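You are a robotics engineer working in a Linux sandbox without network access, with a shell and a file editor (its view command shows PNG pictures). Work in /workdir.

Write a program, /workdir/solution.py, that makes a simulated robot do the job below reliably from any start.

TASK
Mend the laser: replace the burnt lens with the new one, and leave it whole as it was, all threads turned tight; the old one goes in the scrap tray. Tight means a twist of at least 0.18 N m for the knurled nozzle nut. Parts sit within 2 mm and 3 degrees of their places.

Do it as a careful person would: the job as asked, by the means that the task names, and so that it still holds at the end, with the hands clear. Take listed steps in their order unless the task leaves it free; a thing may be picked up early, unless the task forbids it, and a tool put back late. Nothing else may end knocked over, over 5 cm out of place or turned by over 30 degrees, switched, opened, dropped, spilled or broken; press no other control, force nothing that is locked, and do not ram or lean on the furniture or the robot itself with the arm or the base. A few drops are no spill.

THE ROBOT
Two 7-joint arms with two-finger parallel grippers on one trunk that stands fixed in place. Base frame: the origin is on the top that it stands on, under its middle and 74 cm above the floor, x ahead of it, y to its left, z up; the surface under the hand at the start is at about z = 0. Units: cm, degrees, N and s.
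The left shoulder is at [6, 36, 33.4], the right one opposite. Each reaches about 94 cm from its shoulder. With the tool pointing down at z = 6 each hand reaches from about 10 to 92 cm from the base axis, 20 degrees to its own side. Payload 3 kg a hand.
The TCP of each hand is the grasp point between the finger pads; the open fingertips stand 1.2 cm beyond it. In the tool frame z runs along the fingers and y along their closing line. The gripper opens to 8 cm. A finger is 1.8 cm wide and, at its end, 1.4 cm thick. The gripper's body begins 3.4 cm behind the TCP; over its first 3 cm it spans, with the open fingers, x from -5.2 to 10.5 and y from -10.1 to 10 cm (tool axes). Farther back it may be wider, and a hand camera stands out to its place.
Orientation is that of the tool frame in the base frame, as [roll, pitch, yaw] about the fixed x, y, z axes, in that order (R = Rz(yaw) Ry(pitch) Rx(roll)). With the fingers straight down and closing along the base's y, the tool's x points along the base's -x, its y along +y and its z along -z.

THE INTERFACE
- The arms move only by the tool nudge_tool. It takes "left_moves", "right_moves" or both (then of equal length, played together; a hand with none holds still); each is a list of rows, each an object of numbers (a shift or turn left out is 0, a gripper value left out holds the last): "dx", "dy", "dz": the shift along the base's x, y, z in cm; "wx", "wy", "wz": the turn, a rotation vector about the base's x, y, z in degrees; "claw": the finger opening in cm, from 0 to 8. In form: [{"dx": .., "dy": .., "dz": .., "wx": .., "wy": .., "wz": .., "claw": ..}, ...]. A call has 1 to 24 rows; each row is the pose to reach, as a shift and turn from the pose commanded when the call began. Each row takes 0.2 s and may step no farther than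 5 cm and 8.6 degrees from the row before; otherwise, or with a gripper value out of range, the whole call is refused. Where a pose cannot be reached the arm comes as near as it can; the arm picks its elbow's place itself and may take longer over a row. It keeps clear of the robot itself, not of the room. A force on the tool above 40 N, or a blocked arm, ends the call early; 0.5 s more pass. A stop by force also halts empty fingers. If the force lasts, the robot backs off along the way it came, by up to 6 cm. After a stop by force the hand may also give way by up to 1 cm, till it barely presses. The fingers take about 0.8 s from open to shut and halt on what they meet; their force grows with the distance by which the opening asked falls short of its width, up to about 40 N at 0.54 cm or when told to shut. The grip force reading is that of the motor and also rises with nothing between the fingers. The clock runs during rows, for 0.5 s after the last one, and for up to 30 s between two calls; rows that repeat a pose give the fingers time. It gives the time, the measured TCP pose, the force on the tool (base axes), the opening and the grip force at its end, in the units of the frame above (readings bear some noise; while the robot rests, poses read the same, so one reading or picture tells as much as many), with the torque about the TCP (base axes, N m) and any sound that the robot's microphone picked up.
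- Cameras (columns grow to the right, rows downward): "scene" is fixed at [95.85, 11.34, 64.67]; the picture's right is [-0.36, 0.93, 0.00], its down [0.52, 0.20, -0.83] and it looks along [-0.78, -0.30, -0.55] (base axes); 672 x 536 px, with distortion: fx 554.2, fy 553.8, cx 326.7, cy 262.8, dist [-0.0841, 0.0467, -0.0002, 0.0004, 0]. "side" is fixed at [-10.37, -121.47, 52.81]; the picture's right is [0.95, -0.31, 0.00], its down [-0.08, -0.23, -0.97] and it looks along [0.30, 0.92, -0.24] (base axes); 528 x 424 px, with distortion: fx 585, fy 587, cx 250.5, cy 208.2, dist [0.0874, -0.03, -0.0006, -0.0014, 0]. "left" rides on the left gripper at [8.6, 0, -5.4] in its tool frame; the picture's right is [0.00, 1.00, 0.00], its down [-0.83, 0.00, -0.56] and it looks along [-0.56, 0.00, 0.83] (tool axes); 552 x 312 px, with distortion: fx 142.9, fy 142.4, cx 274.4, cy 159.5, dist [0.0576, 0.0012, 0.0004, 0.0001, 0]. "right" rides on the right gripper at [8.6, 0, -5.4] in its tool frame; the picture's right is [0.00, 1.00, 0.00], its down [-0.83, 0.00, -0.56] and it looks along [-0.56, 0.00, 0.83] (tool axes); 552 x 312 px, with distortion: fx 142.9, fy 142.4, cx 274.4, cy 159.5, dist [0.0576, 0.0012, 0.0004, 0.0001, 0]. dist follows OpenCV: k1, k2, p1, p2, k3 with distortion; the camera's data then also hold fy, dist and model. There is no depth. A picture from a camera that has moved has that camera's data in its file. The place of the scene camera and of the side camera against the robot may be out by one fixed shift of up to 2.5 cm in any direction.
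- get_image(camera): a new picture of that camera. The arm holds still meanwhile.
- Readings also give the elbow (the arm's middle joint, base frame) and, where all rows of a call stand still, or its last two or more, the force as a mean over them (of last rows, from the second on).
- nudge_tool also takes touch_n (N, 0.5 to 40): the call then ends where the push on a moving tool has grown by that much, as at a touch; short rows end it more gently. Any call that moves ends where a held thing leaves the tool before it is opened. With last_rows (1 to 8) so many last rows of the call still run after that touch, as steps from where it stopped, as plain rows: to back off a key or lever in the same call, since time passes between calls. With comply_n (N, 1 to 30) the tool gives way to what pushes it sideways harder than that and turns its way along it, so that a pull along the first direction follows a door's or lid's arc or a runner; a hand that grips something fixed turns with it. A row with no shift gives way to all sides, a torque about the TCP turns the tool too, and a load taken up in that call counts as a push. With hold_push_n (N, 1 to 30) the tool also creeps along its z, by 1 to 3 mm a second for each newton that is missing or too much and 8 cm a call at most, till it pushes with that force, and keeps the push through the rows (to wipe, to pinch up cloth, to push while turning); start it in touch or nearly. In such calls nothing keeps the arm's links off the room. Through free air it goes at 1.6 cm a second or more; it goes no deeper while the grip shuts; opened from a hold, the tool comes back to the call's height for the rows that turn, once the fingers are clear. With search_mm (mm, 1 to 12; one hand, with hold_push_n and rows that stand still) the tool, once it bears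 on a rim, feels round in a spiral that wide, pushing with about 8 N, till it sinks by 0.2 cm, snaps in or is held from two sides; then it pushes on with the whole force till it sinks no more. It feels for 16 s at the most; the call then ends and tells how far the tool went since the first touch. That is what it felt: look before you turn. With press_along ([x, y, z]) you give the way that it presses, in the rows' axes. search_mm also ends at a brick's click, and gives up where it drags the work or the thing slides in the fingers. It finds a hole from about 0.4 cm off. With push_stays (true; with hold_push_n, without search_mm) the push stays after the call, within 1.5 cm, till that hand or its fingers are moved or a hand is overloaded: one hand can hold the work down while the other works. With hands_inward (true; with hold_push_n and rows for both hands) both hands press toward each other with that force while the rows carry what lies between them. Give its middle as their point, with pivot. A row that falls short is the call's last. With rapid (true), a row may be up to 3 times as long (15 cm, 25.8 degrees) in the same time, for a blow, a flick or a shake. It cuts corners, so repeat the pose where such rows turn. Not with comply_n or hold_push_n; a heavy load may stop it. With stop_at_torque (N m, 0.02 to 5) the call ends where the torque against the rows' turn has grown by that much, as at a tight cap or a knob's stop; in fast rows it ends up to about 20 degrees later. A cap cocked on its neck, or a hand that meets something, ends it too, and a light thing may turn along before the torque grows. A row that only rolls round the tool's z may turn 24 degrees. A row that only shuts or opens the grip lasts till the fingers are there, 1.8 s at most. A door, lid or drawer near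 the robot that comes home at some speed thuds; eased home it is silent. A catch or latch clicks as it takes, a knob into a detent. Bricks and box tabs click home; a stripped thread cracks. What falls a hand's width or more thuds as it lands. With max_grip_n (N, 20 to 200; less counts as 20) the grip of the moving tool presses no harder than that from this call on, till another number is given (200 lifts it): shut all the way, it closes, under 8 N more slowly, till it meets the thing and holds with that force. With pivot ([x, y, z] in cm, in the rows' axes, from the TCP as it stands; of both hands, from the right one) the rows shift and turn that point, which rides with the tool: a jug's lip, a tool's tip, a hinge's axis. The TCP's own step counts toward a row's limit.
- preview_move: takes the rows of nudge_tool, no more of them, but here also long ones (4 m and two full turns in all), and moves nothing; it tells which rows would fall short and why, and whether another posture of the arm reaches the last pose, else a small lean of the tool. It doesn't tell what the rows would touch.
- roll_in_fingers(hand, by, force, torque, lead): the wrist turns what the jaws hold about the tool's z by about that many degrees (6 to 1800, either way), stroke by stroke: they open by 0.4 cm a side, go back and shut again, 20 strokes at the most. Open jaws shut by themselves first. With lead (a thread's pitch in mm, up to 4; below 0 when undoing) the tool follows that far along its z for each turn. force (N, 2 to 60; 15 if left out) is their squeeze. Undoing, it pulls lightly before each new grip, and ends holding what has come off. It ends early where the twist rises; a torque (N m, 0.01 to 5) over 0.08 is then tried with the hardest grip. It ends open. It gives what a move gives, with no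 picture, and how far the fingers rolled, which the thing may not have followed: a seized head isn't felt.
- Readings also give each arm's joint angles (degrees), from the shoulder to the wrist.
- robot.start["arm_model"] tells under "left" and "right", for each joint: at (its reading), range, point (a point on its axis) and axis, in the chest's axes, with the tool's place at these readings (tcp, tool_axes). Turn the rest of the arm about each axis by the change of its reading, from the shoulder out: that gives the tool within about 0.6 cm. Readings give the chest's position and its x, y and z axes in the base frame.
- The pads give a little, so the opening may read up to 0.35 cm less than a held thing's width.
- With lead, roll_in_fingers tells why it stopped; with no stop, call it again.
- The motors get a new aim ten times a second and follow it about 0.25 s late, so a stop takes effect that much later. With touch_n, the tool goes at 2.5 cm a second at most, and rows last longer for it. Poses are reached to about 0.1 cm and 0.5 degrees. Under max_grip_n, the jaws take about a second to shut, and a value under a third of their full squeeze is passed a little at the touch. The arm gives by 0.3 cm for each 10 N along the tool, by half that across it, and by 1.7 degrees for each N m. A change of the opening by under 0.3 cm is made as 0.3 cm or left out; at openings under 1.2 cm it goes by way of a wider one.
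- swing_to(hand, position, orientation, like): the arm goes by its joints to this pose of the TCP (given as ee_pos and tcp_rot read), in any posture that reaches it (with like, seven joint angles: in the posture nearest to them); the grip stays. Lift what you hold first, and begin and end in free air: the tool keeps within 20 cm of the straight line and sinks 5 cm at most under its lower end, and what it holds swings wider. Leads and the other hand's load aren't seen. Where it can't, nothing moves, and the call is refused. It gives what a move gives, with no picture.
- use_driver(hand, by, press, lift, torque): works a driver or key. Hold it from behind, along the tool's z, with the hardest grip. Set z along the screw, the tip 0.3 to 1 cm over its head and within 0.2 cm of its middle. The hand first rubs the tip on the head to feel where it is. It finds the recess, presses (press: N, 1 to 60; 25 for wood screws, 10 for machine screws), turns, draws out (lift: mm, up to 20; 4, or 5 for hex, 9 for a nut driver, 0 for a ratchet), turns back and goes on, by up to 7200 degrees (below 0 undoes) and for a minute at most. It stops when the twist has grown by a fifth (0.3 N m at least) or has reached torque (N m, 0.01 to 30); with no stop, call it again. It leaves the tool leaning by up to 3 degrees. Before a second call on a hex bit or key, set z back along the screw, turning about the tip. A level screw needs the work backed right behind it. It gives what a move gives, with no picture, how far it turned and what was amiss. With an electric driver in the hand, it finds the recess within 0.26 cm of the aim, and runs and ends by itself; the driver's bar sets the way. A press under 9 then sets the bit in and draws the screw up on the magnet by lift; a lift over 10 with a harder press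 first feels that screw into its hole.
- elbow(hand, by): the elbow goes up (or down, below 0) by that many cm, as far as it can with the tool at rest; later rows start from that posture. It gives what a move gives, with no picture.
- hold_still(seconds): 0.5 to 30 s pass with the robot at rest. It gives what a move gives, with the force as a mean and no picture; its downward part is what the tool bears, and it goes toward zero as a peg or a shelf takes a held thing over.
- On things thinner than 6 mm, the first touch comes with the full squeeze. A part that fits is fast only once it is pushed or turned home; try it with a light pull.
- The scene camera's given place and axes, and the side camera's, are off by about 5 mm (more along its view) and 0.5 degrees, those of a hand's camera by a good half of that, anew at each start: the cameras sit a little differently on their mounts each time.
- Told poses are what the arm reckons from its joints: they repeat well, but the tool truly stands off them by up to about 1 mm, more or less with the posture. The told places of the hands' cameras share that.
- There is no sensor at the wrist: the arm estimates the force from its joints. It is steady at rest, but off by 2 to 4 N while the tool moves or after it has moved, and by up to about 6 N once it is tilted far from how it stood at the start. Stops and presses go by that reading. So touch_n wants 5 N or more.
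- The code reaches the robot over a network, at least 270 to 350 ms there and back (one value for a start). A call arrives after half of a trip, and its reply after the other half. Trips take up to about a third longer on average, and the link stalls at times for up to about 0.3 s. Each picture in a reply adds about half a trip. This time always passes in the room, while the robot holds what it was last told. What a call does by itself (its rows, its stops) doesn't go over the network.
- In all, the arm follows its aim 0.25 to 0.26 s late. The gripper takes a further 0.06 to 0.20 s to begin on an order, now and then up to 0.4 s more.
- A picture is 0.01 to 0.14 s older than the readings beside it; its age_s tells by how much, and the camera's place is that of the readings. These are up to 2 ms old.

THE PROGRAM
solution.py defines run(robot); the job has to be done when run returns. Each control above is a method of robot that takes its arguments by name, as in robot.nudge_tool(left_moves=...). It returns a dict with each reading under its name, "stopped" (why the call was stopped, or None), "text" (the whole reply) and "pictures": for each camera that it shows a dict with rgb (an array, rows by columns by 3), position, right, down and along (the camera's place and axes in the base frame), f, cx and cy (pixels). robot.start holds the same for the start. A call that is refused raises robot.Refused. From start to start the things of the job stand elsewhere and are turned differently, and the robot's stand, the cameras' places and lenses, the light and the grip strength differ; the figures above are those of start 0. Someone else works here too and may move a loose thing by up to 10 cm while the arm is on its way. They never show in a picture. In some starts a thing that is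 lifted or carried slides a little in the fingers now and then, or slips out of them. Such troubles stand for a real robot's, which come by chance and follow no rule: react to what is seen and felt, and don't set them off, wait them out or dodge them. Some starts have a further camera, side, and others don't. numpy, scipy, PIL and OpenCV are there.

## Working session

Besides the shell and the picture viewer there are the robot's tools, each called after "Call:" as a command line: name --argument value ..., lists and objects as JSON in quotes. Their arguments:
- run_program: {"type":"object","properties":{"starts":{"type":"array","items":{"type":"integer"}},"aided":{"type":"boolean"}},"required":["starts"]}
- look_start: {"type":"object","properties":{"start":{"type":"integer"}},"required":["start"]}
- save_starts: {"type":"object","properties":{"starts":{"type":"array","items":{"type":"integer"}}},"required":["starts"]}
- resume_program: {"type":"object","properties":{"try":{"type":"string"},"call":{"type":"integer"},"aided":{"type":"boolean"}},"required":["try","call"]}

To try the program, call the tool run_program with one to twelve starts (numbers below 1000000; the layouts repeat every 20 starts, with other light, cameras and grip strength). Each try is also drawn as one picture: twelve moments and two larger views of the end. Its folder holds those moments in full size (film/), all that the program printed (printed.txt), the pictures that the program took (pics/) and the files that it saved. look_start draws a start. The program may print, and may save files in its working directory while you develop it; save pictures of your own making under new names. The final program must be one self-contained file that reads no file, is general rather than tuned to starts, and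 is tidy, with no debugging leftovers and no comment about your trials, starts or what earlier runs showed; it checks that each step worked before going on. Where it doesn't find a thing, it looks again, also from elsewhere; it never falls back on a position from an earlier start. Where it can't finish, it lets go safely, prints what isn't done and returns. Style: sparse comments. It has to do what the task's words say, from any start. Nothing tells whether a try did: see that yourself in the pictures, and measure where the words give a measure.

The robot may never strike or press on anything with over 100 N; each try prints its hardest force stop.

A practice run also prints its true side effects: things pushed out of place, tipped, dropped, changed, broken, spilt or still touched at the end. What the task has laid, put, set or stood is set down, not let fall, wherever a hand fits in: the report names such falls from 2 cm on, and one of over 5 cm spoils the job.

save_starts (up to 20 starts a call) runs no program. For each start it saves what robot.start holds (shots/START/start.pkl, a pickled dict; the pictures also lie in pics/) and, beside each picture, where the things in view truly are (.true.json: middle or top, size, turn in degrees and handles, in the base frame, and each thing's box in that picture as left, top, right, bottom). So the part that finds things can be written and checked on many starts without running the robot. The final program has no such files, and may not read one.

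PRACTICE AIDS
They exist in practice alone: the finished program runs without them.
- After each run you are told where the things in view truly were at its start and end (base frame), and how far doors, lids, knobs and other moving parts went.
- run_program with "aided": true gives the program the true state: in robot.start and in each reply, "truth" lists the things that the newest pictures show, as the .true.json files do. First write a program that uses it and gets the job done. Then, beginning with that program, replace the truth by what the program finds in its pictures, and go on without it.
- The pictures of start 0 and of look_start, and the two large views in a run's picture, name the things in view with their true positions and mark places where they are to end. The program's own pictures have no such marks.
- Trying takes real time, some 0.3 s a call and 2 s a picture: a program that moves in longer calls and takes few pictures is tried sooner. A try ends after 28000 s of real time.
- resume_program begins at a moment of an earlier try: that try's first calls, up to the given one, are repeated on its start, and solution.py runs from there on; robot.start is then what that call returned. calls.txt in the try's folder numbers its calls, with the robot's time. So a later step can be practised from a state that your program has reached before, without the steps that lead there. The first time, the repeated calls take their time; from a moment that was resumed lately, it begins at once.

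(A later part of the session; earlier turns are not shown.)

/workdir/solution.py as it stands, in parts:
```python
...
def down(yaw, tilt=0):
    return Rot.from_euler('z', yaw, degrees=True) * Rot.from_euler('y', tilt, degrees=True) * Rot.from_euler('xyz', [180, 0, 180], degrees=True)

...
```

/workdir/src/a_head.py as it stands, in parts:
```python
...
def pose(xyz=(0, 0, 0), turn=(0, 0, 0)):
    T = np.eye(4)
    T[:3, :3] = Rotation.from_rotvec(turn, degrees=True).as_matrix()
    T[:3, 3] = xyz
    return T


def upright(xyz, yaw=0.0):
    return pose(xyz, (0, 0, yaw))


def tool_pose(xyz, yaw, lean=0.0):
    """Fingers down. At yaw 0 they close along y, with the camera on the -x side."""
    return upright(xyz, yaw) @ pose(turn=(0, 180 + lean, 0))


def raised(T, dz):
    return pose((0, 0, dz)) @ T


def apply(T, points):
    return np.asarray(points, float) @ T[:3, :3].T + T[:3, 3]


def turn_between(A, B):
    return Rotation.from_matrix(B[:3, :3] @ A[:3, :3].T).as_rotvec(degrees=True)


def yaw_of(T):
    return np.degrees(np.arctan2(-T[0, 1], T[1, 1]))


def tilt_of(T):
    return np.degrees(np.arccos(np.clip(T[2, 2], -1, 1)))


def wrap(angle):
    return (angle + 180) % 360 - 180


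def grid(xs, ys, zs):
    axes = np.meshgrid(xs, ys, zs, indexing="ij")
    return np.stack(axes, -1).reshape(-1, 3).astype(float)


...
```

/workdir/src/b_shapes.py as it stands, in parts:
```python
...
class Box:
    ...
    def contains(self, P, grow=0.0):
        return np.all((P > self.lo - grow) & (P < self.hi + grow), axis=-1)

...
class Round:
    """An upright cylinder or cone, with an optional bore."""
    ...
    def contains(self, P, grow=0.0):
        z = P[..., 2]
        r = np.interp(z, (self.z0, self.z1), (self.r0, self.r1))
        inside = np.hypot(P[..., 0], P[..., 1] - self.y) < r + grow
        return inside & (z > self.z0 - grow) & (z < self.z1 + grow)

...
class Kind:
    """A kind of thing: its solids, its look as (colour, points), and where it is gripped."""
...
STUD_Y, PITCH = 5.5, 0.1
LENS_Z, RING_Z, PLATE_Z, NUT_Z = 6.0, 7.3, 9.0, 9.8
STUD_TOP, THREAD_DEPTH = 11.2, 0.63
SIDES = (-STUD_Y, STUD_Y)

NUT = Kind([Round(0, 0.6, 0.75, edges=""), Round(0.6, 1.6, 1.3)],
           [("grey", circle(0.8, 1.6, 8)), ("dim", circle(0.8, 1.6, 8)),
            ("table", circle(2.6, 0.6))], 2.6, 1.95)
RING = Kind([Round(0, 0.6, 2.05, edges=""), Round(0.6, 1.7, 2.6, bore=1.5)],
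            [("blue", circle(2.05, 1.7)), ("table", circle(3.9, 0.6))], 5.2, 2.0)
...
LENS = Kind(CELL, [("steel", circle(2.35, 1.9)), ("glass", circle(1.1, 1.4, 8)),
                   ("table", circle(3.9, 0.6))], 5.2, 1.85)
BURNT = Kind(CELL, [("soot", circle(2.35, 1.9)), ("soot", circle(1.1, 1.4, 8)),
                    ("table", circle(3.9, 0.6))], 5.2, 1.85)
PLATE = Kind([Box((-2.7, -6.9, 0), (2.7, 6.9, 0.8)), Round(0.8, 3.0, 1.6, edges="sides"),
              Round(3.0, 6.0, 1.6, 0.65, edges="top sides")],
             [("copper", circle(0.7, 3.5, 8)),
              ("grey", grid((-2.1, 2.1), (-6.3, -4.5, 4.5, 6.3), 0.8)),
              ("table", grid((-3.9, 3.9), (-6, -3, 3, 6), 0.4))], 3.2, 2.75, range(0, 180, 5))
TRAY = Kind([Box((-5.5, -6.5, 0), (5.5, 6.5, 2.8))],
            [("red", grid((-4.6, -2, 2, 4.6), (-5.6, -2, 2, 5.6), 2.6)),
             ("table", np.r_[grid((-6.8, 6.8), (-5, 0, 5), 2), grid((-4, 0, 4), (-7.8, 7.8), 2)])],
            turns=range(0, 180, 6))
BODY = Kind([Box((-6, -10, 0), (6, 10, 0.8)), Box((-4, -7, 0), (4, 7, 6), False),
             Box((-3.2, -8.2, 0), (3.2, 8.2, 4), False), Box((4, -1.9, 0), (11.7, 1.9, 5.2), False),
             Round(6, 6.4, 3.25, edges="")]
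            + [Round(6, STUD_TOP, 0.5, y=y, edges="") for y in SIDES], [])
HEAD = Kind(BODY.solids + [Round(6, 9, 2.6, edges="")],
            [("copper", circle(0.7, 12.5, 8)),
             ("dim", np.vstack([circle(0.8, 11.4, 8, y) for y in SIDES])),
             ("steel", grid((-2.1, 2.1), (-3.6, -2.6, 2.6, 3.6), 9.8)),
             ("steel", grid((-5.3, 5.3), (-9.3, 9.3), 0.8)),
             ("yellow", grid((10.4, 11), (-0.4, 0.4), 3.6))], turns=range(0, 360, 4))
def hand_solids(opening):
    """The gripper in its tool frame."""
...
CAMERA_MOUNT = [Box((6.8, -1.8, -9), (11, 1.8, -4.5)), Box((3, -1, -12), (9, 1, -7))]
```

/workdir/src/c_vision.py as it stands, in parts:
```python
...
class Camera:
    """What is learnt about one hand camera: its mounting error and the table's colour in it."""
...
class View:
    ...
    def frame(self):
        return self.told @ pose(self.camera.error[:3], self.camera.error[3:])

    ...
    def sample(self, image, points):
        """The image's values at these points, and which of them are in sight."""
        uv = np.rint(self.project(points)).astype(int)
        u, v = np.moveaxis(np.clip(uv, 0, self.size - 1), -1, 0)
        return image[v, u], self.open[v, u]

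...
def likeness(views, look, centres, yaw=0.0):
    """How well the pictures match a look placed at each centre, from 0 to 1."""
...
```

```bash
cd /workdir; python3 - <<'E'
f='src/b_shapes.py'; s=open(f).read()
s=s.replace('Round(0, 0.6, 0.75, edges=""), Round(0.6, 1.6, 1.3)]','Round(0, 0.65, 0.75, edges=""), Round(0.65, 1.54, 1.28)]').replace('2.6, 1.95)','2.6, 2.05)')
s=s.replace('Round(0.8, 3.0, 1.6, edges="sides"),\n              Round(3.0, 6.0, 1.6, 0.65, edges="top sides")]','Round(0.8, 3.1, 1.57, edges="sides"),\n              Round(3.1, 6.03, 1.57, 0.63, edges="top sides")]').replace('3.2, 2.75, range','3.2, 2.9, range')
s=s.replace('''TRAY = Kind([Box((-5.5, -6.5, 0), (5.5, 6.5, 2.8))],
''','''TRAY = Kind([Box((5.1 * s, -6.5, 0), (5.5 * s, 6.5, 2.8)) for s in (-1, 1)]
            + [Box((-5.5, 6.1 * s, 0), (5.5, 6.5 * s, 2.8)) for s in (-1, 1)],
''')
s=s.replace('STUD_TOP, THREAD_DEPTH = 11.2, 0.63','STUD_TOP, THREAD_DEPTH, TRAY_FLOOR = 11.2, 0.63, 0.4')
open(f,'w').write(s)
E
cat > src/d_room.py <<'E'
# ---------------------------------------------------------------- free space

def surface_points(solids, spacing=1.2):
    points = []
    for s in solids:
        P = grid(*(np.linspace(a, b, int((b - a) / spacing) + 2) for a, b in zip(s.lo, s.hi)))
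        points.append(P[s.contains(P, 0.3) & ~s.contains(P, -0.1)])
    return np.vstack(points)


class Room:
    """Where the table is bare, and how far any point is from the things on it."""

    CELL = 0.5
    CORNER, SHAPE = np.array([-15.0, -65.0, 0.25]), (180, 260, 60)

    def __init__(self):
        self.bare = np.zeros(self.SHAPE[:2], bool)
        self.axes = [c + self.CELL * np.arange(n) for c, n in zip(self.CORNER, self.SHAPE)]
        self.distance = None

    def note(self, view):
        floor = grid(self.axes[0], self.axes[1], 0)
        table, seen = view.sample(view.colours["table"], floor)
        eye = view.frame()[:3, 3]
        steep = norm(floor[:, :2] - eye[:2], axis=1) < 2.2 * eye[2]
        self.bare |= ((table > 0.5) & seen & steep).reshape(self.bare.shape)

    def build(self, things, explained):
        """things are obstacles; whatever else hides the table, explained aside, is taken as a mound."""
        known = np.zeros(self.SHAPE, bool)
        covered = np.zeros(self.SHAPE[:2], bool)
        for (kind, T), solid in [(t, True) for t in things] + [(t, False) for t in explained]:
            near = [np.nonzero(abs(a - c) < 15)[0] for a, c in zip(self.axes, T[:3, 3] + (0, 0, 2))]
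            P = apply(inv(T), grid(*(a[i] for a, i in zip(self.axes, near))))
            inside = np.any([s.contains(P, 0.2) for s in kind.solids], axis=0)
            inside = inside.reshape([len(i) for i in near])
            covered[np.ix_(*near[:2])] |= inside.any(2)
            known[np.ix_(*near)] |= inside & solid
        covered = ndimage.binary_fill_holes(covered)
        level = self.bare | (ndimage.distance_transform_edt(~covered) * self.CELL < 1.6)
        labels = ndimage.label(ndimage.binary_opening(level, iterations=2))[0]
        sizes = np.bincount(labels.ravel())
        unknown = ndimage.binary_opening(labels != sizes[1:].argmax() + 1, iterations=1)
        depth = ndimage.distance_transform_edt(unknown) * self.CELL
        mound = np.minimum(2.5 + 1.8 * depth, 27) * unknown
        blocked = known | (self.axes[2] < mound[..., None])
        self.distance = (ndimage.distance_transform_edt(~blocked) * self.CELL).astype(np.float32)

    def clearance(self, points):
        """The least distance over the last axis of points."""
        index = np.rint((points - self.CORNER) / self.CELL).astype(int)
        i, j, k = np.moveaxis(np.clip(index, 0, np.array(self.SHAPE) - 1), -1, 0)
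        above = np.maximum(points[..., 2] - self.axes[2][-1], 0)
        return (self.distance[i, j, k] + above).min(-1)


E
cat > src/e_arm.py <<'E'
# ---------------------------------------------------------------- arms

class Mishap(Exception):
    """A step went wrong in a way that another attempt may mend."""


class GiveUp(Exception):
    pass


class Arm:
    REST = {"left": (56, 28, 54), "right": (36, -56, 48)}
    STROKE_ROWS, STROKE_STEP = 12, 24.0

    def __init__(self, robot, side, readings):
        self.robot, self.side, self.readings = robot, side, readings
        model = robot.start["arm_model"][side]
        self.base = np.array(model["point"][0][:2]) + robot.start["chest position"][:2]
        self.wrist_range = model["range"][6]
        self.wrist_sign = -np.sign(np.dot(model["axis"][6], model["tool_axes"][2]))
        self.camera = Camera()
        self.part = self.held = self.stopped = None

    def reading(self, name):
        return self.readings[f"{self.side}_{name}"]

    @property
    def tool(self):
        turn = Rotation.from_euler("xyz", self.reading("tcp_rot"), degrees=True)
        return pose(self.reading("ee_pos"), turn.as_rotvec(degrees=True))

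    @property
    def opening(self):
        return self.reading("grip_width")

    def call(self, name, **arguments):
        reply = getattr(self.robot, name)(**arguments)
        self.readings.update(reply)
        self.stopped = reply["stopped"]
        if self.part and abs(self.opening - self.part.kind.width) > 0.5:
            raise Mishap(f"the {self.part.name} slipped")

    def nudge(self, rows, **options):
        self.call("nudge_tool", **{f"{self.side}_moves": rows}, **options)

    def look(self):
        picture = self.robot.get_image(camera=self.side)["pictures"][self.side]
        return View(picture, self.camera, self.tool, self.opening)

    def close(self):
        self.nudge([{"claw": 0}], max_grip_n=200)

    def open(self, width):
        self.part = self.held = None
        self.nudge([{"claw": width}])

    def radius(self, points):
        return norm(np.asarray(points)[..., :2] - self.base, axis=-1)

    def bearing(self, point):
        return np.degrees(np.arctan2(point[1] - self.base[1], point[0] - self.base[0]))

    def wrist_turn(self, goal):
        """The turn about the vertical that leads to goal, and the wrist's room to spare there."""
        turn = wrap(yaw_of(goal) - yaw_of(self.tool)) + np.array([0, -360, 360])
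        swing = wrap(self.bearing(goal[:3, 3]) - self.bearing(self.tool[:3, 3]))
        angle = self.reading("joint angles")[6] + self.wrist_sign * (turn - swing)
        spare = np.minimum(angle - self.wrist_range[0], self.wrist_range[1] - angle)
        return turn[spare.argmax()], spare.max()

    def line(self, goal, step, start=None, turn_step=8.0):
        start = self.tool if start is None else start
        yaw = wrap(yaw_of(goal) - yaw_of(start))
        if abs(yaw) > 10:
            yaw = self.wrist_turn(goal)[0] - self.wrist_turn(start)[0]
        rest = turn_between(start, upright((0, 0, 0), -yaw) @ goal)
        shift = goal[:3, 3] - start[:3, 3]
        n = int(max(norm(shift) / step, (abs(yaw) + norm(rest)) / turn_step)) + 1
        poses = []
        for f in np.arange(1, n + 1) / n:
            T = upright((0, 0, 0), f * yaw) @ pose(turn=f * rest) @ start
            T[:3, 3] = start[:3, 3] + f * shift
            poses.append(T)
        return poses

    @staticmethod
    def rows(start, poses):
        rows, last = [], np.zeros(3)
        for T in poses:
            turn = turn_between(start, T)
            other_way = turn * (1 - 360 / max(norm(turn), 1e-6))
            last = min(turn, other_way, key=lambda t: norm(t - last))
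            values = np.r_[T[:3, 3] - start[:3, 3], last].tolist()
            rows.append(dict(zip(("dx", "dy", "dz", "wx", "wy", "wz"), values)))
        return rows

    def can_follow(self, waypoints):
        poses = [self.tool]
        for T in waypoints:
            poses += self.line(T, 15, poses[-1], 60)
        reply = self.robot.preview_move(**{f"{self.side}_moves": self.rows(poses[0], poses[1:25])})
        return "fall short" not in reply["text"]

    def slide(self, goal, step=4.0, **options):
        """Go straight toward goal, as far as nothing stops the hand."""
        poses = [self.tool] + self.line(goal, step)
        for i in range(0, len(poses) - 1, 20):
            self.nudge(self.rows(poses[i], poses[i + 1:i + 21]), **options)
            if self.stopped:
                return

    def miss(self, goal):
        return norm(goal[:3, 3] - self.tool[:3, 3]) + 0.1 * norm(turn_between(self.tool, goal))

    def move(self, goal, step=4.0, **options):
        for _ in range(2):
            self.slide(goal, step, **options)
            if self.miss(goal) < 0.5:
                return
        raise Mishap(f"the {self.side} hand was held up on its way")

    def settle(self, goal, within=0.04):
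        for _ in range(4):
            self.slide(goal, 0.5)
            error = self.tool[:3, 3] - goal[:3, 3]
            if norm(error[:2]) < within and norm(turn_between(self.tool, goal)) < 0.5:
                return

    def lower(self, goal, force=6.0, beyond=0.25):
        """Go down gently until something carries the load; gives the height left above goal."""
        for push in (force, force + 3):
            self.slide(raised(goal, -beyond), 0.15, touch_n=push)
            gap = self.tool[2, 3] - goal[2, 3]
            if gap < 0.12:
                break
        return gap

    def feel_in(self, goal, within_mm):
        self.nudge([{"dz": 0}] * 3, hold_push_n=8, search_mm=within_mm, press_along=[0, 0, -1])
        return self.tool[2, 3] - goal[2, 3]

    def stroke_rows(self, way, lead=0.0):
        angles = way * self.STROKE_STEP * np.arange(1, self.STROKE_ROWS + 1)
        return [{"wz": a, "dz": lead * a / 360} for a in angles.tolist()]

    def wind_up(self, way):
        """Roll the wrist to where a whole stroke (way 1: anticlockwise from above) can begin."""
        half = self.STROKE_ROWS * self.STROKE_STEP / 2
        centred = self.wrist_sign * (np.mean(self.wrist_range) - self.reading("joint angles")[6])
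        self.roll(centred - way * half)

    def roll(self, angle):
        n = int(abs(angle) / self.STROKE_STEP) + 1
        self.nudge([{"wz": float(angle * (i + 1) / n)} for i in range(n)])

    def stroke(self, way, **options):
        """Turn a gripped nut along its thread; gives the angle turned."""
        before = yaw_of(self.tool)
        self.nudge(self.stroke_rows(way, PITCH), **options)
        return (way * (yaw_of(self.tool) - before) + 30) % 360 - 30

    def regrip(self, way, angle):
        """Let go of the nut, roll back by angle and take it again."""
        n = int(abs(angle) / self.STROKE_STEP + 0.999) or 1
        back = [{"wz": float(-way * angle * (i + 1) / n)} for i in range(n)]
        self.nudge([{"claw": NUT.width + 0.65}] + back + [{**back[-1], "claw": 0}])

    def pulls_free(self, distance):
        start = self.tool
        self.slide(raised(start, distance), 0.15, touch_n=7)
        return self.tool[2, 3] - start[2, 3] > 0.75 * distance


E
cat > src/f_job.py <<'E'
# ---------------------------------------------------------------- the job

class Part:
    """A loose thing. place is its pose in the head; pose is where it was last known to be."""

    def __init__(self, name, kind, place=None, entry=0.0):
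        self.name, self.kind, self.place, self.entry = name, kind, place, entry
        self.pose = self.grip_yaw = None
        self.fitted = False


class Job:
    def __init__(self, robot):
        readings = dict(robot.start)
        self.robot = robot
        self.arms = [Arm(robot, side, readings) for side in ("left", "right")]
        self.arm = self.main = None
        self.room = Room()
        self.head = None
        self.nuts = [Part("nozzle nut", NUT, place, STUD_TOP - NUT_Z) for place in NUT_PLACES]
        self.plate = Part("gas nozzle", PLATE, PLATE_PLACE, STUD_TOP - PLATE_Z)
        self.ring = Part("pressure ring", RING, pose((0, 0, RING_Z)), 0.6)
        self.burnt = Part("burnt lens", BURNT, pose((0, 0, LENS_Z)), 0.4)
        self.lens = Part("new lens", LENS, pose((0, 0, LENS_Z)), 0.4)
        self.tray = Part("scrap tray", TRAY)
        self.parts = self.nuts + [self.plate, self.ring, self.burnt, self.lens, self.tray]

    def steps(self):
        yield "find the laser head, the new lens and the scrap tray", self.survey
        for part in self.nuts + [self.plate, self.ring]:
            yield f"take off the {part.name}", lambda p=part: self.transfer(p, self.main, self.park)
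        yield "put the burnt lens in the scrap tray", self.scrap
        for part in [self.lens, self.ring, self.plate] + self.nuts[::-1]:
            yield f"fit the {part.name}", lambda p=part: self.transfer(p, self.main, self.install)
        yield "tighten and check the nuts", self.finish

    # ---- getting about

    def other(self, arm):
        return self.arms[arm is self.arms[0]]

    def use(self, arm):
        """Make arm the working one, with the other out of its way."""
        if arm is not self.arm:
            idle = self.other(arm)
            if idle.tool[2, 3] < 32:
                idle.move(raised(idle.tool, 32 - idle.tool[2, 3]))
            rest = Arm.REST[idle.side]
            idle.move(tool_pose(rest, idle.bearing(rest)), 4.8)
            self.arm = arm

    def look(self):
        view = self.arm.look()
        self.room.note(view)
        return view

    def obstacles(self, but=None):
        parts = [p for p in self.parts if p.pose is not None and p is not but]
        return [(BODY, self.head)] + [(p.kind, p.pose) for p in parts]

    def map_room(self, but=None):
        self.room.build(self.obstacles(but), [(but.kind, but.pose)] if but else [])

    def hand_points(self, opening):
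        points = surface_points(hand_solids(opening) + CAMERA_MOUNT)
        if self.arm.part:
            points = np.r_[points, apply(self.arm.held, surface_points(self.arm.part.kind.solids))]
        return points

    def route(self, goal):
        """Waypoints of the lowest clear way to goal: up, across, down."""
        start = self.arm.tool
        points = self.hand_points(self.arm.opening)
        ends = [self.room.clearance(apply(T, points)) for T in (start, goal)]
        margin = np.clip(min(ends) - 0.1, 0.9, 1.8)
        for height in np.arange(min(start[2, 3], goal[2, 3]), 36, 1.5):
            up, over = (raised(T, max(height - T[2, 3], 0)) for T in (start, goal))
            across = [up] + self.arm.line(over, 1.5, up)
            if self.room.clearance(np.vstack([apply(T, points) for T in across])) >= margin:
                break
        return [up] * bool(height > start[2, 3]) + [over] + [goal] * bool(height > goal[2, 3])

    def travel(self, goal):
        for T in self.route(goal):
            self.arm.move(T, 3.0 if self.arm.part else 4.5)

    def handiest(self, point, yaws):
        return max((tool_pose(point, yaw) for yaw in yaws), key=lambda T: self.arm.wrist_turn(T)[1])

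    # ---- finding things

    def overviews(self, around=None):
        """Pairs of opposite pictures, first over a point and then over the whole bench."""
        places = [(32, 0, 40), (24, -12, 34), (34, 16, 34), (38, -22, 36)]
        if around is not None:
            places.insert(0, (around[0], around[1], 30))
        for place in places:
            place = np.array(place, float)
            radius = self.arm.radius(place)
            place[:2] = self.arm.base + (place[:2] - self.arm.base) * np.clip(radius, 36, 62) / radius
            goal = tool_pose(place, self.arm.bearing(place) + 45 * self.arm.wrist_sign)
            here = self.arm.tool
            if here[2, 3] < 28:
                self.arm.move(raised(here, 30 - here[2, 3]))
            if self.arm.can_follow([goal]):
                self.arm.move(goal)
                first = self.look()
                self.arm.roll(-180 * self.arm.wrist_sign)
                yield [first, self.look()]

    def sight(self, views, part, around, radius):
        """Set the part's pose if these pictures show it standing near a point."""
        twins = [p for p in self.parts if p.kind is part.kind and p is not part and p.pose is not None]
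        T, score = search(views, part.kind, around, radius, [(p.pose[:3, 3], 2) for p in twins])
        if score < 0.6:
            return False
        if part.kind is not TRAY:
            T, support = fit(views, [(part.kind, np.eye(4))], T, others=self.obstacles(part))
            if support < 0.55:
                return False
        if part.pose is not None and abs(wrap(yaw_of(T) - yaw_of(part.pose))) > 90:
            T = T @ upright((0, 0, 0), 180)
        part.pose, part.fitted = T, False
        return True

    def hunt(self, part):
        around = None if part.pose is None else part.pose[:3, 3]
        for views in self.overviews(around):
            if around is not None and self.sight(views, part, around, 14):
                return
            if self.sight(views, part, (30, 0), 48):
                return
        raise GiveUp(f"the {part.name} is nowhere to be seen")

    def survey(self):
        self.use(self.arms[0])
        for views in self.overviews():
            self.head, score = search(views, HEAD, (30, 0), 48)
            if score > 0.65:
                break
        else:
            raise GiveUp("the laser head is nowhere to be seen")
        self.head = fit(views, WHOLE_HEAD, self.head, reaches=(3, 2, 1.5)).pose
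        self.note_fitted(self.parts[:5])
        self.main = min(self.arms, key=lambda arm: abs(arm.radius(self.head[:3, 3]) - 50))
        self.use(self.main)
        views += self.calibrate()
        for part in (self.lens, self.tray):
            if not self.sight(views, part, (30, 0), 48):
                self.hunt(part)

    def note_fitted(self, parts):
        for part in parts:
            part.pose, part.fitted = self.head @ part.place, True

    def calibrate(self):
        """Opposite views of the head give its place and the camera's mounting error together."""
        arm = self.arm
        self.map_room()
        middle = self.handiest(apply(self.head, (0, 0, 19)), yaw_of(self.head) + np.array([-90, 90]))
        self.travel(middle @ pose(turn=(0, 0, 89)))
        views = [self.look()]
        for _ in range(2):
            arm.roll(89)
            views.append(self.look())
        self.head, support = fit(views, WHOLE_HEAD, self.head, calibrate=True,
                                 reaches=(6, 4, 3, 2, 1.5, 1.5))
        if support < 0.6:
            raise GiveUp("the laser head does not look as expected")
        self.note_fitted(self.parts[:5])
        arm.open(NUT.width + 0.65)
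        close_up = tool_pose(apply(self.nuts[0].pose, (0, 0, 3.6)), yaw_of(arm.tool))
        arm.move(raised(close_up, 19 - close_up[2, 3]))
        arm.move(close_up, 2.0)
        views.append(arm.look())
        arm.roll(-178)
        views.append(arm.look())
        self.head = fit(views, WHOLE_HEAD, self.head, calibrate=True, reaches=(3, 2, 1.5, 1.5)).pose
        self.note_fitted(self.parts[:5])
        return views[:3]

    def measure_grip(self, part):
        """Update how the part sits in the fingers, and tell whether it has slid."""
        arm = self.arm
        view, tool = arm.look(), arm.tool
        pieces, spin = [(part.kind, arm.held)], 5 if part.kind.turns else 1e-3
        loose = fit([view], pieces, tool, (0.6, 0.15, 0.6, 0.3, 12, spin), reaches=(7, 5, 3, 2, 1.5, 1.5))
        if loose.support < 0.45:
            raise Mishap(f"the {part.name} is not where it should be in the fingers")
        change = inv(tool) @ loose.pose
        slid = abs(change[2, 3]) > 0.2 or tilt_of(change) > 3
        if not slid:
            firm = fit([view], pieces, tool, (0.6, 0.15, 1e-3, 1e-3, 1e-3, spin), reaches=(5, 3, 2, 1.5, 1.5))
            change = inv(tool) @ firm.pose
        arm.held = change @ arm.held
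        return slid

    def is_seated(self, part, view):
        place = self.head @ part.place
        slack = (0.3, 0.3, 0.3, 3, 3, 3 if part.kind.turns else 1e-3)
        T, support = fit([view], [(part.kind, np.eye(4))], place, slack, self.obstacles(part),
                         reaches=(4, 3, 2, 1.5))
        error = inv(place) @ T
        return support > 0.45 and norm(error[:3, 3]) < 0.3 and tilt_of(error) < 3.5

    # ---- taking things

    def transfer(self, part, arm, put):
        self.use(arm)
        for _ in range(6):
            try:
                if part.fitted:
                    self.take_out(part)
                else:
                    self.pick_up(part)
                if put(part):
                    return
            except Mishap as mishap:
                print(f"{mishap}; trying again")
                self.recover(part)
        raise GiveUp(f"the {part.name} could not be handled")

    def recover(self, part):
        arm = self.arm
        if arm.part and abs(arm.opening - part.kind.width) < 0.5:
            try:
                arm.move(raised(arm.tool, 3), 0.5, touch_n=15)
                self.park(part)
                return
            except Mishap as mishap:
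                print(mishap)
        if arm.part:
            part.pose, part.fitted = upright(arm.tool[:3, 3] * (1, 1, 0), yaw_of(part.pose)), False
        arm.open(part.kind.width + 0.7)
        arm.slide(raised(arm.tool, 6), 2.0)
        if not part.fitted:
            self.hunt(part)

    def grip(self, part):
        arm = self.arm
        arm.close()
        if abs(arm.opening - part.kind.width + 0.08) > 0.25:
            raise Mishap(f"the fingers missed the {part.name}")
        self.note_held(part)

    def note_held(self, part):
        arm = self.arm
        if not part.kind.turns:
            part.pose = upright(part.pose[:3, 3], yaw_of(arm.tool))
        arm.part, arm.held = part, inv(arm.tool) @ part.pose

    def head_grip(self, part):
        """The tool's pose at a fitted part: across the head, clear of the studs, for lens and ring."""
        across = 0 if part.kind in (NUT, PLATE) else 90
        point = apply(self.head @ part.place, (0, 0, part.kind.grip_z))
        return self.handiest(point, yaw_of(self.head) + across + np.array([0, 180]))

    def approach_fitted(self, part):
        arm, goal = self.arm, self.head_grip(part)
        opening = part.kind.width + (0.65 if part.kind is NUT else 1.2)
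        self.map_room()
        if abs(arm.opening - opening) > 0.3:
            arm.open(opening)
        top = part.kind.height - part.kind.grip_z + 1.2
        self.travel(raised(goal, top + 2.0))
        arm.move(goal, 0.5, touch_n=8)
        arm.settle(goal, 0.06)

    def take_out(self, part):
        arm = self.arm
        self.approach_fitted(part)
        if part.kind is NUT:
            self.unscrew(part)
        else:
            self.grip(part)
            self.measure_grip(part)
        part.fitted = False
        arm.move(raised(arm.tool, part.entry + (0.3 if part.kind is NUT else 1.8)), 0.4, touch_n=15)

    def unscrew(self, nut):
        arm = self.arm
        arm.wind_up(1)
        arm.close()
        turned = 0
        while turned < 3 * 360 * THREAD_DEPTH / PITCH:
            if abs(arm.opening - NUT.width) > 0.4:
                raise Mishap("the fingers missed the nut")
            angle = arm.stroke(1)
            turned += angle
            if turned > 0.85 * 360 * THREAD_DEPTH / PITCH:
                nut.pose = raised(self.head @ nut.place, arm.tool[2, 3] - NUT.grip_z - NUT_Z)
                self.note_held(nut)
                if arm.pulls_free(1.0):
                    return
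                arm.part = None
            arm.regrip(1, angle)
        raise GiveUp("a nut does not come off")

    def plan_pick(self, part):
        """A clear, reachable grip on a standing part; the tool leans only where it must."""
        arm = self.arm
        self.map_room(part)
        point = apply(part.pose, (0, 0, part.kind.grip_z))
        points = self.hand_points(part.kind.width + 1.5)
        yaws = yaw_of(part.pose) + (np.array([0, 180]) if part.kind.turns else np.arange(0, 360, 10))
        options = []
        for lean in (0, -12, -22):
            for yaw in yaws:
                T = tool_pose(point, yaw, lean)
                wrist = apply(T, (0, 0, -25))
                room = min(self.room.clearance(apply(raised(T, dz), points)) for dz in (0, 3))
                spare = arm.wrist_turn(T)[1]
                if spare > 12 and room > 0.4 and 28 < arm.radius(wrist) < 80:
                    crowding = max(25 - self.other(arm).radius(wrist), 0)
                    habit = abs(wrap(yaw - yaw_of(part.pose))) if part.grip_yaw is not None else -spare
                    options.append((-min(room, 2.5) - 0.12 * lean + 0.25 * crowding + 0.004 * habit,
                                    lean, yaw, T))
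        tried = []
        for _, lean, yaw, T in sorted(options, key=lambda o: o[0]):
            if any(lean == a and abs(wrap(yaw - b)) < 25 for a, b in tried):
                continue
            tried.append((lean, yaw))
            if arm.can_follow(self.route(raised(T, 6)) + [T]):
                return T
        return None

    def pick_up(self, part):
        arm = self.arm
        opening = min(part.kind.width + 1.5, 8)
        if abs(arm.opening - opening) > 0.3:
            arm.open(opening)
        for _ in range(5):
            goal = self.plan_pick(part)
            if goal is None:
                raise Mishap(f"there is no clear way to the {part.name}")
            self.travel(raised(goal, 6))
            expected = part.pose
            if not self.sight([self.look()], part, expected[:3, 3], 12):
                self.hunt(part)
            elif norm(part.pose[:3, 3] - expected[:3, 3]) < 1.0:
                break
        else:
            raise Mishap(f"the {part.name} keeps being elsewhere")
        if part.kind.turns:
            goal = part.pose @ inv(expected) @ goal
        else:
            goal = pose(part.pose[:3, 3] - expected[:3, 3]) @ goal
        arm.move(raised(goal, part.kind.height - part.kind.grip_z + 1.8), 2.0)
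        arm.move(goal, 0.5, touch_n=8)
        arm.settle(goal, 0.08)
        self.grip(part)
        self.measure_grip(part)
        arm.move(raised(arm.tool, 3), 1.0)

    # ---- putting things down

    def plan_spot(self, part, arms):
        """A tool pose that stands the held part on bare table, where arms can take it again."""
        arm = self.arm
        self.map_room(part)
        spots = grid(np.arange(8, 56, 2), np.arange(-40, 41, 2), 0)
        good = np.ones(len(spots), bool)
        for a in arms:
            good &= (a.radius(spots) > 34) & (a.radius(spots) < 70) & (self.other(a).radius(spots) > 27)
        for thing in (self.lens, self.tray):
            if thing is not part and not thing.fitted:
                good &= norm(spots - thing.pose[:3, 3], axis=1) > (15 if part is self.plate else 9)
        spots = spots[good]
        points = self.hand_points(part.kind.width + 1.5)
        level = apply(tool_pose((0, 0, part.kind.grip_z), 0), surface_points(hand_solids(8)))
        now = arm.tool @ arm.held
        options = []
        for yaw in yaw_of(now) + np.arange(-180, 180, 20):
            turn = upright((0, 0, 0), yaw)
            T = turn @ inv(arm.held)
            again = apply(upright((0, 0, 0), yaw_of(T)), level)
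            room = self.room.clearance(spots[:, None] + np.r_[apply(T, points), again][::2])
            cost = norm(spots - now[:3, 3] * (1, 1, 0), axis=1) - 6 * np.minimum(room, 3)
            cost += 0.02 * abs(wrap(yaw - yaw_of(now)))
            options += [(cost[i], pose(spots[i]) @ T) for i in np.argsort(cost)[:40] if room[i] > 1.2]
        tried = []
        for _, T in sorted(options, key=lambda o: o[0]):
            if arm.wrist_turn(T)[1] > 20 and all(norm(T[:3, 3] - t) > 3 for t in tried):
                tried.append(T[:3, 3])
                if arm.can_follow(self.route(raised(T, 3)) + [T]):
                    return T
        raise GiveUp(f"there is no room to set the {part.name} down")

    def set_down(self, part, goal, opening):
        arm = self.arm
        arm.move(raised(goal, 1.0), 0.5, touch_n=8)
        if arm.lower(goal, beyond=0.6) > 0.8:
            raise Mishap(f"something is under the {part.name}")
        T = arm.tool @ arm.held
        part.pose = upright(T[:3, 3] * (1, 1, 0), yaw_of(T))
        part.grip_yaw = yaw_of(arm.tool)
        arm.open(opening)
        arm.move(raised(arm.tool, max(part.kind.height - part.kind.grip_z + 2.5, 4.5)), 1.5)

    def park(self, part, arms=None):
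        goal = self.plan_spot(part, arms or [self.arm])
        self.travel(raised(goal, 3))
        self.set_down(part, goal, part.kind.width + 1.5)
        if not self.sight([self.look()], part, part.pose[:3, 3], 6):
            self.hunt(part)
        return True

    def scrap(self):
        carrier = min(self.arms, key=lambda arm: abs(arm.radius(self.tray.pose[:3, 3]) - 58))
        if carrier.radius(self.head[:3, 3]) < 32:
            self.transfer(self.burnt, self.main, lambda part: self.park(part, self.arms))
        self.transfer(self.burnt, carrier, self.discard)

    def plan_discard(self):
        arm = self.arm
        self.map_room(self.burnt)
        points = self.hand_points(BURNT.width + 0.7)
        options = []
        for lean in (0, 12, -12):
            for yaw in yaw_of(self.tray.pose) + np.arange(0, 360, 15):
                for shift in grid((-1.5, 0, 1.5), (-1.5, 0, 1.5), TRAY_FLOOR):
                    T = upright(apply(self.tray.pose, shift), yaw) @ pose(turn=(0, lean, 0)) @ inv(arm.held)
                    T = raised(T, 2.6 * np.sin(np.radians(abs(lean))))
                    wrist = apply(T, (0, 0, -25))
                    room = self.room.clearance(apply(T, points))
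                    if room > 0.4 and arm.wrist_turn(T)[1] > 12:
                        crowding = max(25 - self.other(arm).radius(wrist), 0)
                        options.append((0.15 * (abs(lean) + crowding) - room + 0.2 * norm(shift), T))
        tried = []
        for _, T in sorted(options, key=lambda o: o[0]):
            if all(norm(turn_between(T, t)) > 20 for t in tried):
                tried.append(T)
                if arm.can_follow(self.route(raised(T, 9)) + [T]):
                    return T
        raise Mishap("there is no clear way into the scrap tray")

    def discard(self, part):
        arm, tray = self.arm, self.tray
        for _ in range(4):
            goal, expected = self.plan_discard(), tray.pose
            self.travel(raised(goal, 9))
            if not self.sight([self.look()], tray, expected[:3, 3], 14):
                self.hunt(tray)
            elif norm(tray.pose[:3, 3] - expected[:3, 3]) < 1.0:
                break
        else:
            raise Mishap("the scrap tray keeps being elsewhere")
        self.measure_grip(part)
        arm.move(raised(goal, 4), 2.0)
        self.set_down(part, goal, part.kind.width + 0.7)
        arm.move(raised(arm.tool, 4), 2.0)
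        view = self.look()
        floor = apply(tray.pose, grid(np.arange(-3, 3.1, 0.5), np.arange(-4, 4.1, 0.5), TRAY_FLOOR))
        if likeness([view], BURNT.look[:2], floor).max() < 0.4:
            raise Mishap("the burnt lens is not in the scrap tray")
        return True

    # ---- rebuilding

    def install(self, part):
        arm = self.arm
        if tilt_of(arm.held) < 174 or norm(arm.held[:2, 3]) > 0.5:
            self.park(part)
            return False
        place = self.head @ part.place
        if not part.kind.turns:
            place = upright(place[:3, 3], yaw_of(self.head_grip(part)))
        elif arm.wrist_turn(place @ inv(arm.held))[1] < 15:
            place = place @ upright((0, 0, 0), 180)
        self.map_room(part)
        self.travel(raised(place @ inv(arm.held), part.entry + 1.8))
        if part.kind is NUT:
            self.measure_grip(part)
            arm.wind_up(-1)
            place = upright(place[:3, 3], yaw_of(arm.tool @ arm.held))
        rest = THREAD_DEPTH if part.kind is NUT else 0.0
        for attempt in range(3):
            if part.kind is not NUT or attempt:
                self.measure_grip(part)
            if tilt_of(arm.held) < 174:
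                self.park(part)
                return False
            goal = place @ inv(arm.held)
            arm.settle(raised(goal, part.entry + 0.3))
            gap = arm.lower(raised(goal, rest))
            if gap > 0.22:
                gap = arm.feel_in(raised(goal, rest), 2 + attempt)
                gap = arm.lower(raised(arm.tool, -gap)) if gap > 0.22 else gap
            if gap <= 0.22:
                break
            arm.move(raised(goal, part.entry + 1.8), 0.5)
        else:
            raise Mishap(f"the {part.name} does not go into its place")
        if part.kind is NUT:
            self.screw_on(part)
        arm.open(part.kind.width + (0.65 if part.kind is NUT else 1.0))
        self.note_fitted([part])
        arm.move(raised(arm.tool, part.kind.height - part.kind.grip_z + 3.2), 1.0)
        if part.kind is NUT:
            arm.roll(arm.wrist_turn(self.head_grip(part))[0])
        if not self.is_seated(part, self.look()):
            print(f"the {part.name} does not sit right; fitting it again")
            return False
        return True

    def screw_on(self, nut):
        arm = self.arm
        for _ in range(3):
            arm.nudge([{"dz": -0.1}])
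            start = arm.tool
            angle = arm.stroke(-1)
            if not arm.pulls_free(0.5):
                break
            arm.roll(angle)
            arm.lower(start)
        else:
            raise Mishap("the nut's thread does not catch")
        arm.part = None
        self.note_fitted([nut])
        turned = angle
        while turned < 1.4 * 360 * THREAD_DEPTH / PITCH:
            arm.regrip(-1, angle)
            angle = arm.stroke(-1, stop_at_torque=0.2)
            turned += angle
            if arm.stopped and turned > 0.8 * 360 * THREAD_DEPTH / PITCH:
                break
        arm.regrip(-1, angle - 144)
        self.tighten()

    def tighten(self):
        arm = self.arm
        for _ in range(3):
            arm.call("roll_in_fingers", hand=arm.side, by=90, force=60, torque=FINAL_TORQUE,
                     lead=10 * PITCH)
            if "torque asked" in (arm.stopped or ""):
                return
        raise GiveUp("a nut does not come tight")

    def finish(self):
        """The first nut is tried again, since the second may have eased it."""
        nut = self.nuts[1]
        self.approach_fitted(nut)
        self.tighten()
        self.arm.move(raised(self.arm.tool, 7), 1.5)
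        view = self.look()
        for part in self.nuts + [self.plate]:
            if not self.is_seated(part, view):
                raise GiveUp(f"the {part.name} does not sit right")

    def let_go(self):
        arm = self.arm
        if arm is None:
            return
        try:
            if arm.part and abs(arm.opening - arm.part.kind.width) < 0.5:
                self.park(arm.part)
        except (Mishap, GiveUp, self.robot.Refused) as trouble:
            print(trouble)
        arm.open(min(arm.opening + 0.7, 8))
        arm.slide(raised(arm.tool, max(30 - arm.tool[2, 3], 0)), 2.5)


FINAL_TORQUE = 0.32


def run(robot):
    job = Job(robot)
    steps = list(job.steps())
    for i, (_, step) in enumerate(steps):
        try:
            step()
        except (Mishap, GiveUp, robot.Refused) as trouble:
            print(f"Stopped: {trouble}. Not done: " + "; ".join(name for name, _ in steps[i:]))
            break
    else:
        print("The lens is replaced and the head is whole and tight.")
    job.let_go()
E
cat > src/z_debug.py <<'E'


# ======== development wrapper
import pickle, time, traceback, sys
np.set_printoptions(precision=2, suppress=True, linewidth=200)
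LOG = open('log.txt', 'w'); STATE = {'n': 0, 'truth': None, 'clock': 0, 'k': 0}
def log(*a):
    print(f"[{STATE['clock']:.0f}|{STATE['k']}]", *a, file=LOG, flush=True)
def where():
    f = sys._getframe(2); out = []
    while f and len(out) < 3:
        if f.f_code.co_name not in ('nudge', 'slide', 'call', '_call', 'g', '<lambda>'): out.append(f.f_code.co_name)
        f = f.f_back
    return '<'.join(out)
_c0 = Arm.call
def _call(self, name, **kw):
    w = where()
    try: _c0(self, name, **kw)
    finally:
        STATE['k'] += 1
        r = self.readings; STATE['clock'] = r['clock']; T = self.tool
        extra = [l for l in r['text'].split('\n') if not l.startswith(('left_', 'right_', 'left j', 'right j', 'chest', 'clock', 'stopped'))]
        log('  ', self.side[0], w, T[:3, 3], 'yaw %.1f tilt %.1f' % (wrap(yaw_of(T)), 180 - tilt_of(T)), 'F', self.reading('contact_force'), 'Tz', self.reading('wrist_torque')[2], 'w', self.opening, 'g', self.reading('gripper_force'), 'q7', self.reading('joint angles')[6], (self.stopped or '')[:110], extra or '')
Arm.call = _call
_cf = Arm.can_follow
def can_follow(self, w):
    ok = _cf(self, w); STATE['k'] += 1
    log('   preview', self.side[0], w[-1][:3, 3], 'yaw %.0f tilt %.0f' % (wrap(yaw_of(w[-1])), 180 - tilt_of(w[-1])), ok); return ok
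Arm.can_follow = can_follow
def look(self):
    reply = self.robot.get_image(camera=self.side); STATE['k'] += 1
    p = reply['pictures'][self.side]; STATE['n'] += 1; STATE['truth'] = reply.get('truth')
    pickle.dump(dict(picture=p, tool=self.tool, opening=self.opening, error=self.camera.error, table=self.camera.table, held=self.held, truth=reply.get('truth'), part=self.part and self.part.name, where=where(), head=STATE['job'].head), open(f"v{STATE['n']:03d}.pkl", 'wb'))
    log('look', STATE['n'], where())
    return View(p, self.camera, self.tool, self.opening)
Arm.look = look
def tru(name):
    key = {'nozzle nut': 'knurled nozzle nut', 'new lens': 'lens'}.get(name, name)
    return [(t['centre'], t['yaw'], t['tilt']) for t in (STATE['truth'] or []) if t['name'] == key and 'centre' in t] or ''
_fit = fit
def fit(views, pieces, start, *a, **k):
    f = _fit(views, pieces, start, *a, **k); d = inv(start) @ f.pose
    log('   fit', where(), 'at', (f.pose @ pieces[0][1])[:3, 3], 'd', d[:3, 3], turn_between(np.eye(4), d), 'support %.2f' % f.support, *(['cam', views[0].camera.error] if k.get('calibrate') else []))
    return f
_search = search
def search(*a, **k):
    T, s = _search(*a, **k); log('   search', T[:3, 3], 'yaw %.0f score %.2f' % (yaw_of(T), s)); return T, s
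def spy(name):
    f = getattr(Job, name)
    def g(self, *a, **k):
        part = next((x for x in a if isinstance(x, Part)), None); nm = part.name if part else ''
        if name in ('transfer', 'recover', 'hunt'): log('==', name, nm)
        r = f(self, *a, **k)
        if name in ('measure_grip', 'sight', 'is_seated'):
            log('->', name, nm, r, *(['held', self.arm.held[:3, 3], 'tilt %.1f' % (180 - tilt_of(self.arm.held))] if name == 'measure_grip' else []), tru(nm))
        return r
    setattr(Job, name, g)
for n_ in ('transfer', 'recover', 'hunt', 'measure_grip', 'sight', 'is_seated'): spy(n_)
_init = Job.__init__
def init(self, robot): _init(self, robot); STATE['job'] = self
Job.__init__ = init
_print = print
def print(*a, **k):
    if 'file' not in k: log('!!', *a)
    _print(*a, **k)
E
cat > build.sh <<'E'
#!/bin/bash
cd /workdir
if [ "$1" = final ]; then cat src/[a-f]_*.py > solution.py; else cat src/[a-f]_*.py src/z_debug.py $1 > solution.py; fi
python3 -c "import ast;ast.parse(open('solution.py').read())" && python3 -c "import solution" && rm -f log.txt
E
chmod +x build.sh; ./build.sh
```

```text
(no output)
```

Call:
run_program --starts '[1,4,13]' --aided true

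```text
start 1: the program ran to its end; ended at 530 s after 264 calls; force stops 0; side effects: wh burnt was dropped, not set down; picture: runs/010_start1/film.png
truly, at the start (base frame, cm): lens middle [24.2, -30.3, 1.0], turned 108.0 degrees; pressure ring middle [26.0, -6.0, 8.1], turned -90.0 degrees; gas nozzle middle [26.0, -6.0, 12.0], turned -90.0 degrees; knurled nozzle nut middle [26.0, -0.5, 10.6], turned -90.0 degrees; knurled nozzle nut middle [26.0, -11.5, 10.6], turned -90.0 degrees; burnt lens middle [26.0, -6.0, 6.9], turned -90.0 degrees; leaflet middle [56.1, -13.8, 13.3], turned -74.0 degrees
truly, at the end (base frame, cm): lens middle [24.2, -30.3, 1.0], turned 108.0 degrees; pressure ring middle [34.1, -22.0, 0.9], turned -91.0 degrees; gas nozzle middle [12.2, 2.1, 3.0], turned -70.0 degrees; knurled nozzle nut middle [28.1, 9.9, 0.8], turned -62.0 degrees; knurled nozzle nut middle [14.1, -10.1, 0.8], turned 40.0 degrees; burnt lens middle [37.5, -21.7, 2.0], turned -98.0 degrees; scrap tray top [26.0, 24.0, 0.4], turned -90.0 degrees; leaflet middle [56.1, -13.8, 13.3], turned -74.0 degrees
the burnt lens slipped; trying again
Stopped: the burnt lens is nowhere to be seen. Not done: put the burnt lens in the scrap tray; fit the new lens; fit the pressure ring; fit the gas nozzle; fit the nozzle nut; fit the nozzle nut; tighten and check the nuts

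start 4: the program ran to its end; ended at 856 s after 411 calls; force stops 0; side effects: none; picture: runs/010_start4/film.png
truly, at the start (base frame, cm): lens middle [4.7, -20.3, 1.0], turned 161.0 degrees; pressure ring middle [21.0, -11.0, 8.1], turned -90.0 degrees; gas nozzle middle [21.0, -11.0, 12.0], turned -90.0 degrees; knurled nozzle nut middle [21.0, -5.5, 10.6], turned -90.0 degrees; knurled nozzle nut middle [21.0, -16.5, 10.6], turned -90.0 degrees; burnt lens middle [21.0, -11.0, 6.9], turned -90.0 degrees; scrap tray top [21.0, 19.0, 0.4], turned -90.0 degrees; leaflet middle [52.7, 0.3, 13.3], turned -102.0 degrees
truly, at the end (base frame, cm): lens middle [21.0, -10.9, 6.9], turned -149.0 degrees; pressure ring middle [20.9, -10.9, 8.1], turned -101.0 degrees; gas nozzle middle [21.1, -11.0, 12.0], turned -90.0 degrees; knurled nozzle nut middle [21.0, -5.5, 10.6], turned 75.0 degrees; knurled nozzle nut middle [21.0, -16.5, 10.6], turned 40.0 degrees; burnt lens middle [20.6, 18.8, 1.4], turned 150.0 degrees; scrap tray top [21.0, 19.0, 0.4], turned -90.0 degrees; scrap tray middle [21.0, 19.0, 1.4], turned -90.0 degrees; leaflet middle [52.7, 0.3, 13.3], turned -102.0 degrees
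there is no clear way to the burnt lens; trying again
The lens is replaced and the head is whole and tight.

start 13: the program ran to its end; ended at 386 s after 190 calls; force stops 1, the hardest at 40 N; side effects: none; picture: runs/010_start13/film.png
truly, at the start (base frame, cm): lens middle [14.1, -0.5, 1.0], turned -116.0 degrees; pressure ring middle [26.0, 4.0, 8.1], turned -90.0 degrees; gas nozzle middle [26.0, 4.0, 12.0], turned -90.0 degrees; knurled nozzle nut middle [26.0, 9.5, 10.6], turned -90.0 degrees; knurled nozzle nut middle [26.0, -1.5, 10.6], turned -90.0 degrees; burnt lens middle [26.0, 4.0, 6.9], turned -90.0 degrees; scrap tray top [26.0, 34.0, 0.4], turned -90.0 degrees; leaflet middle [58.2, -5.2, 13.3], turned -101.0 degrees; torch middle [63.0, 48.0, 2.2], turned -70.0 degrees; scrap tray middle [26.0, 34.0, 1.4], turned -90.0 degrees
truly, at the end (base frame, cm): lens middle [14.1, -0.5, 1.0], turned -116.0 degrees; pressure ring middle [13.9, 10.1, 0.9], turned -169.0 degrees; gas nozzle middle [40.0, 14.1, 3.0], turned -50.0 degrees; knurled nozzle nut middle [28.0, 20.0, 0.8], turned 48.0 degrees; knurled nozzle nut middle [32.0, -12.0, 0.8], turned -62.0 degrees; burnt lens middle [25.9, 4.0, 7.0], turned -90.0 degrees; scrap tray top [26.0, 34.0, 0.4], turned -90.0 degrees; leaflet middle [58.2, -5.2, 13.3], turned -101.0 degrees
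the pressure ring slipped; trying again
the burnt lens slipped; trying again
Stopped: the burnt lens is nowhere to be seen. Not done: put the burnt lens in the scrap tray; fit the new lens; fit the pressure ring; fit the gas nozzle; fit the nozzle nut; fit the nozzle nut; tighten and check the nuts
```

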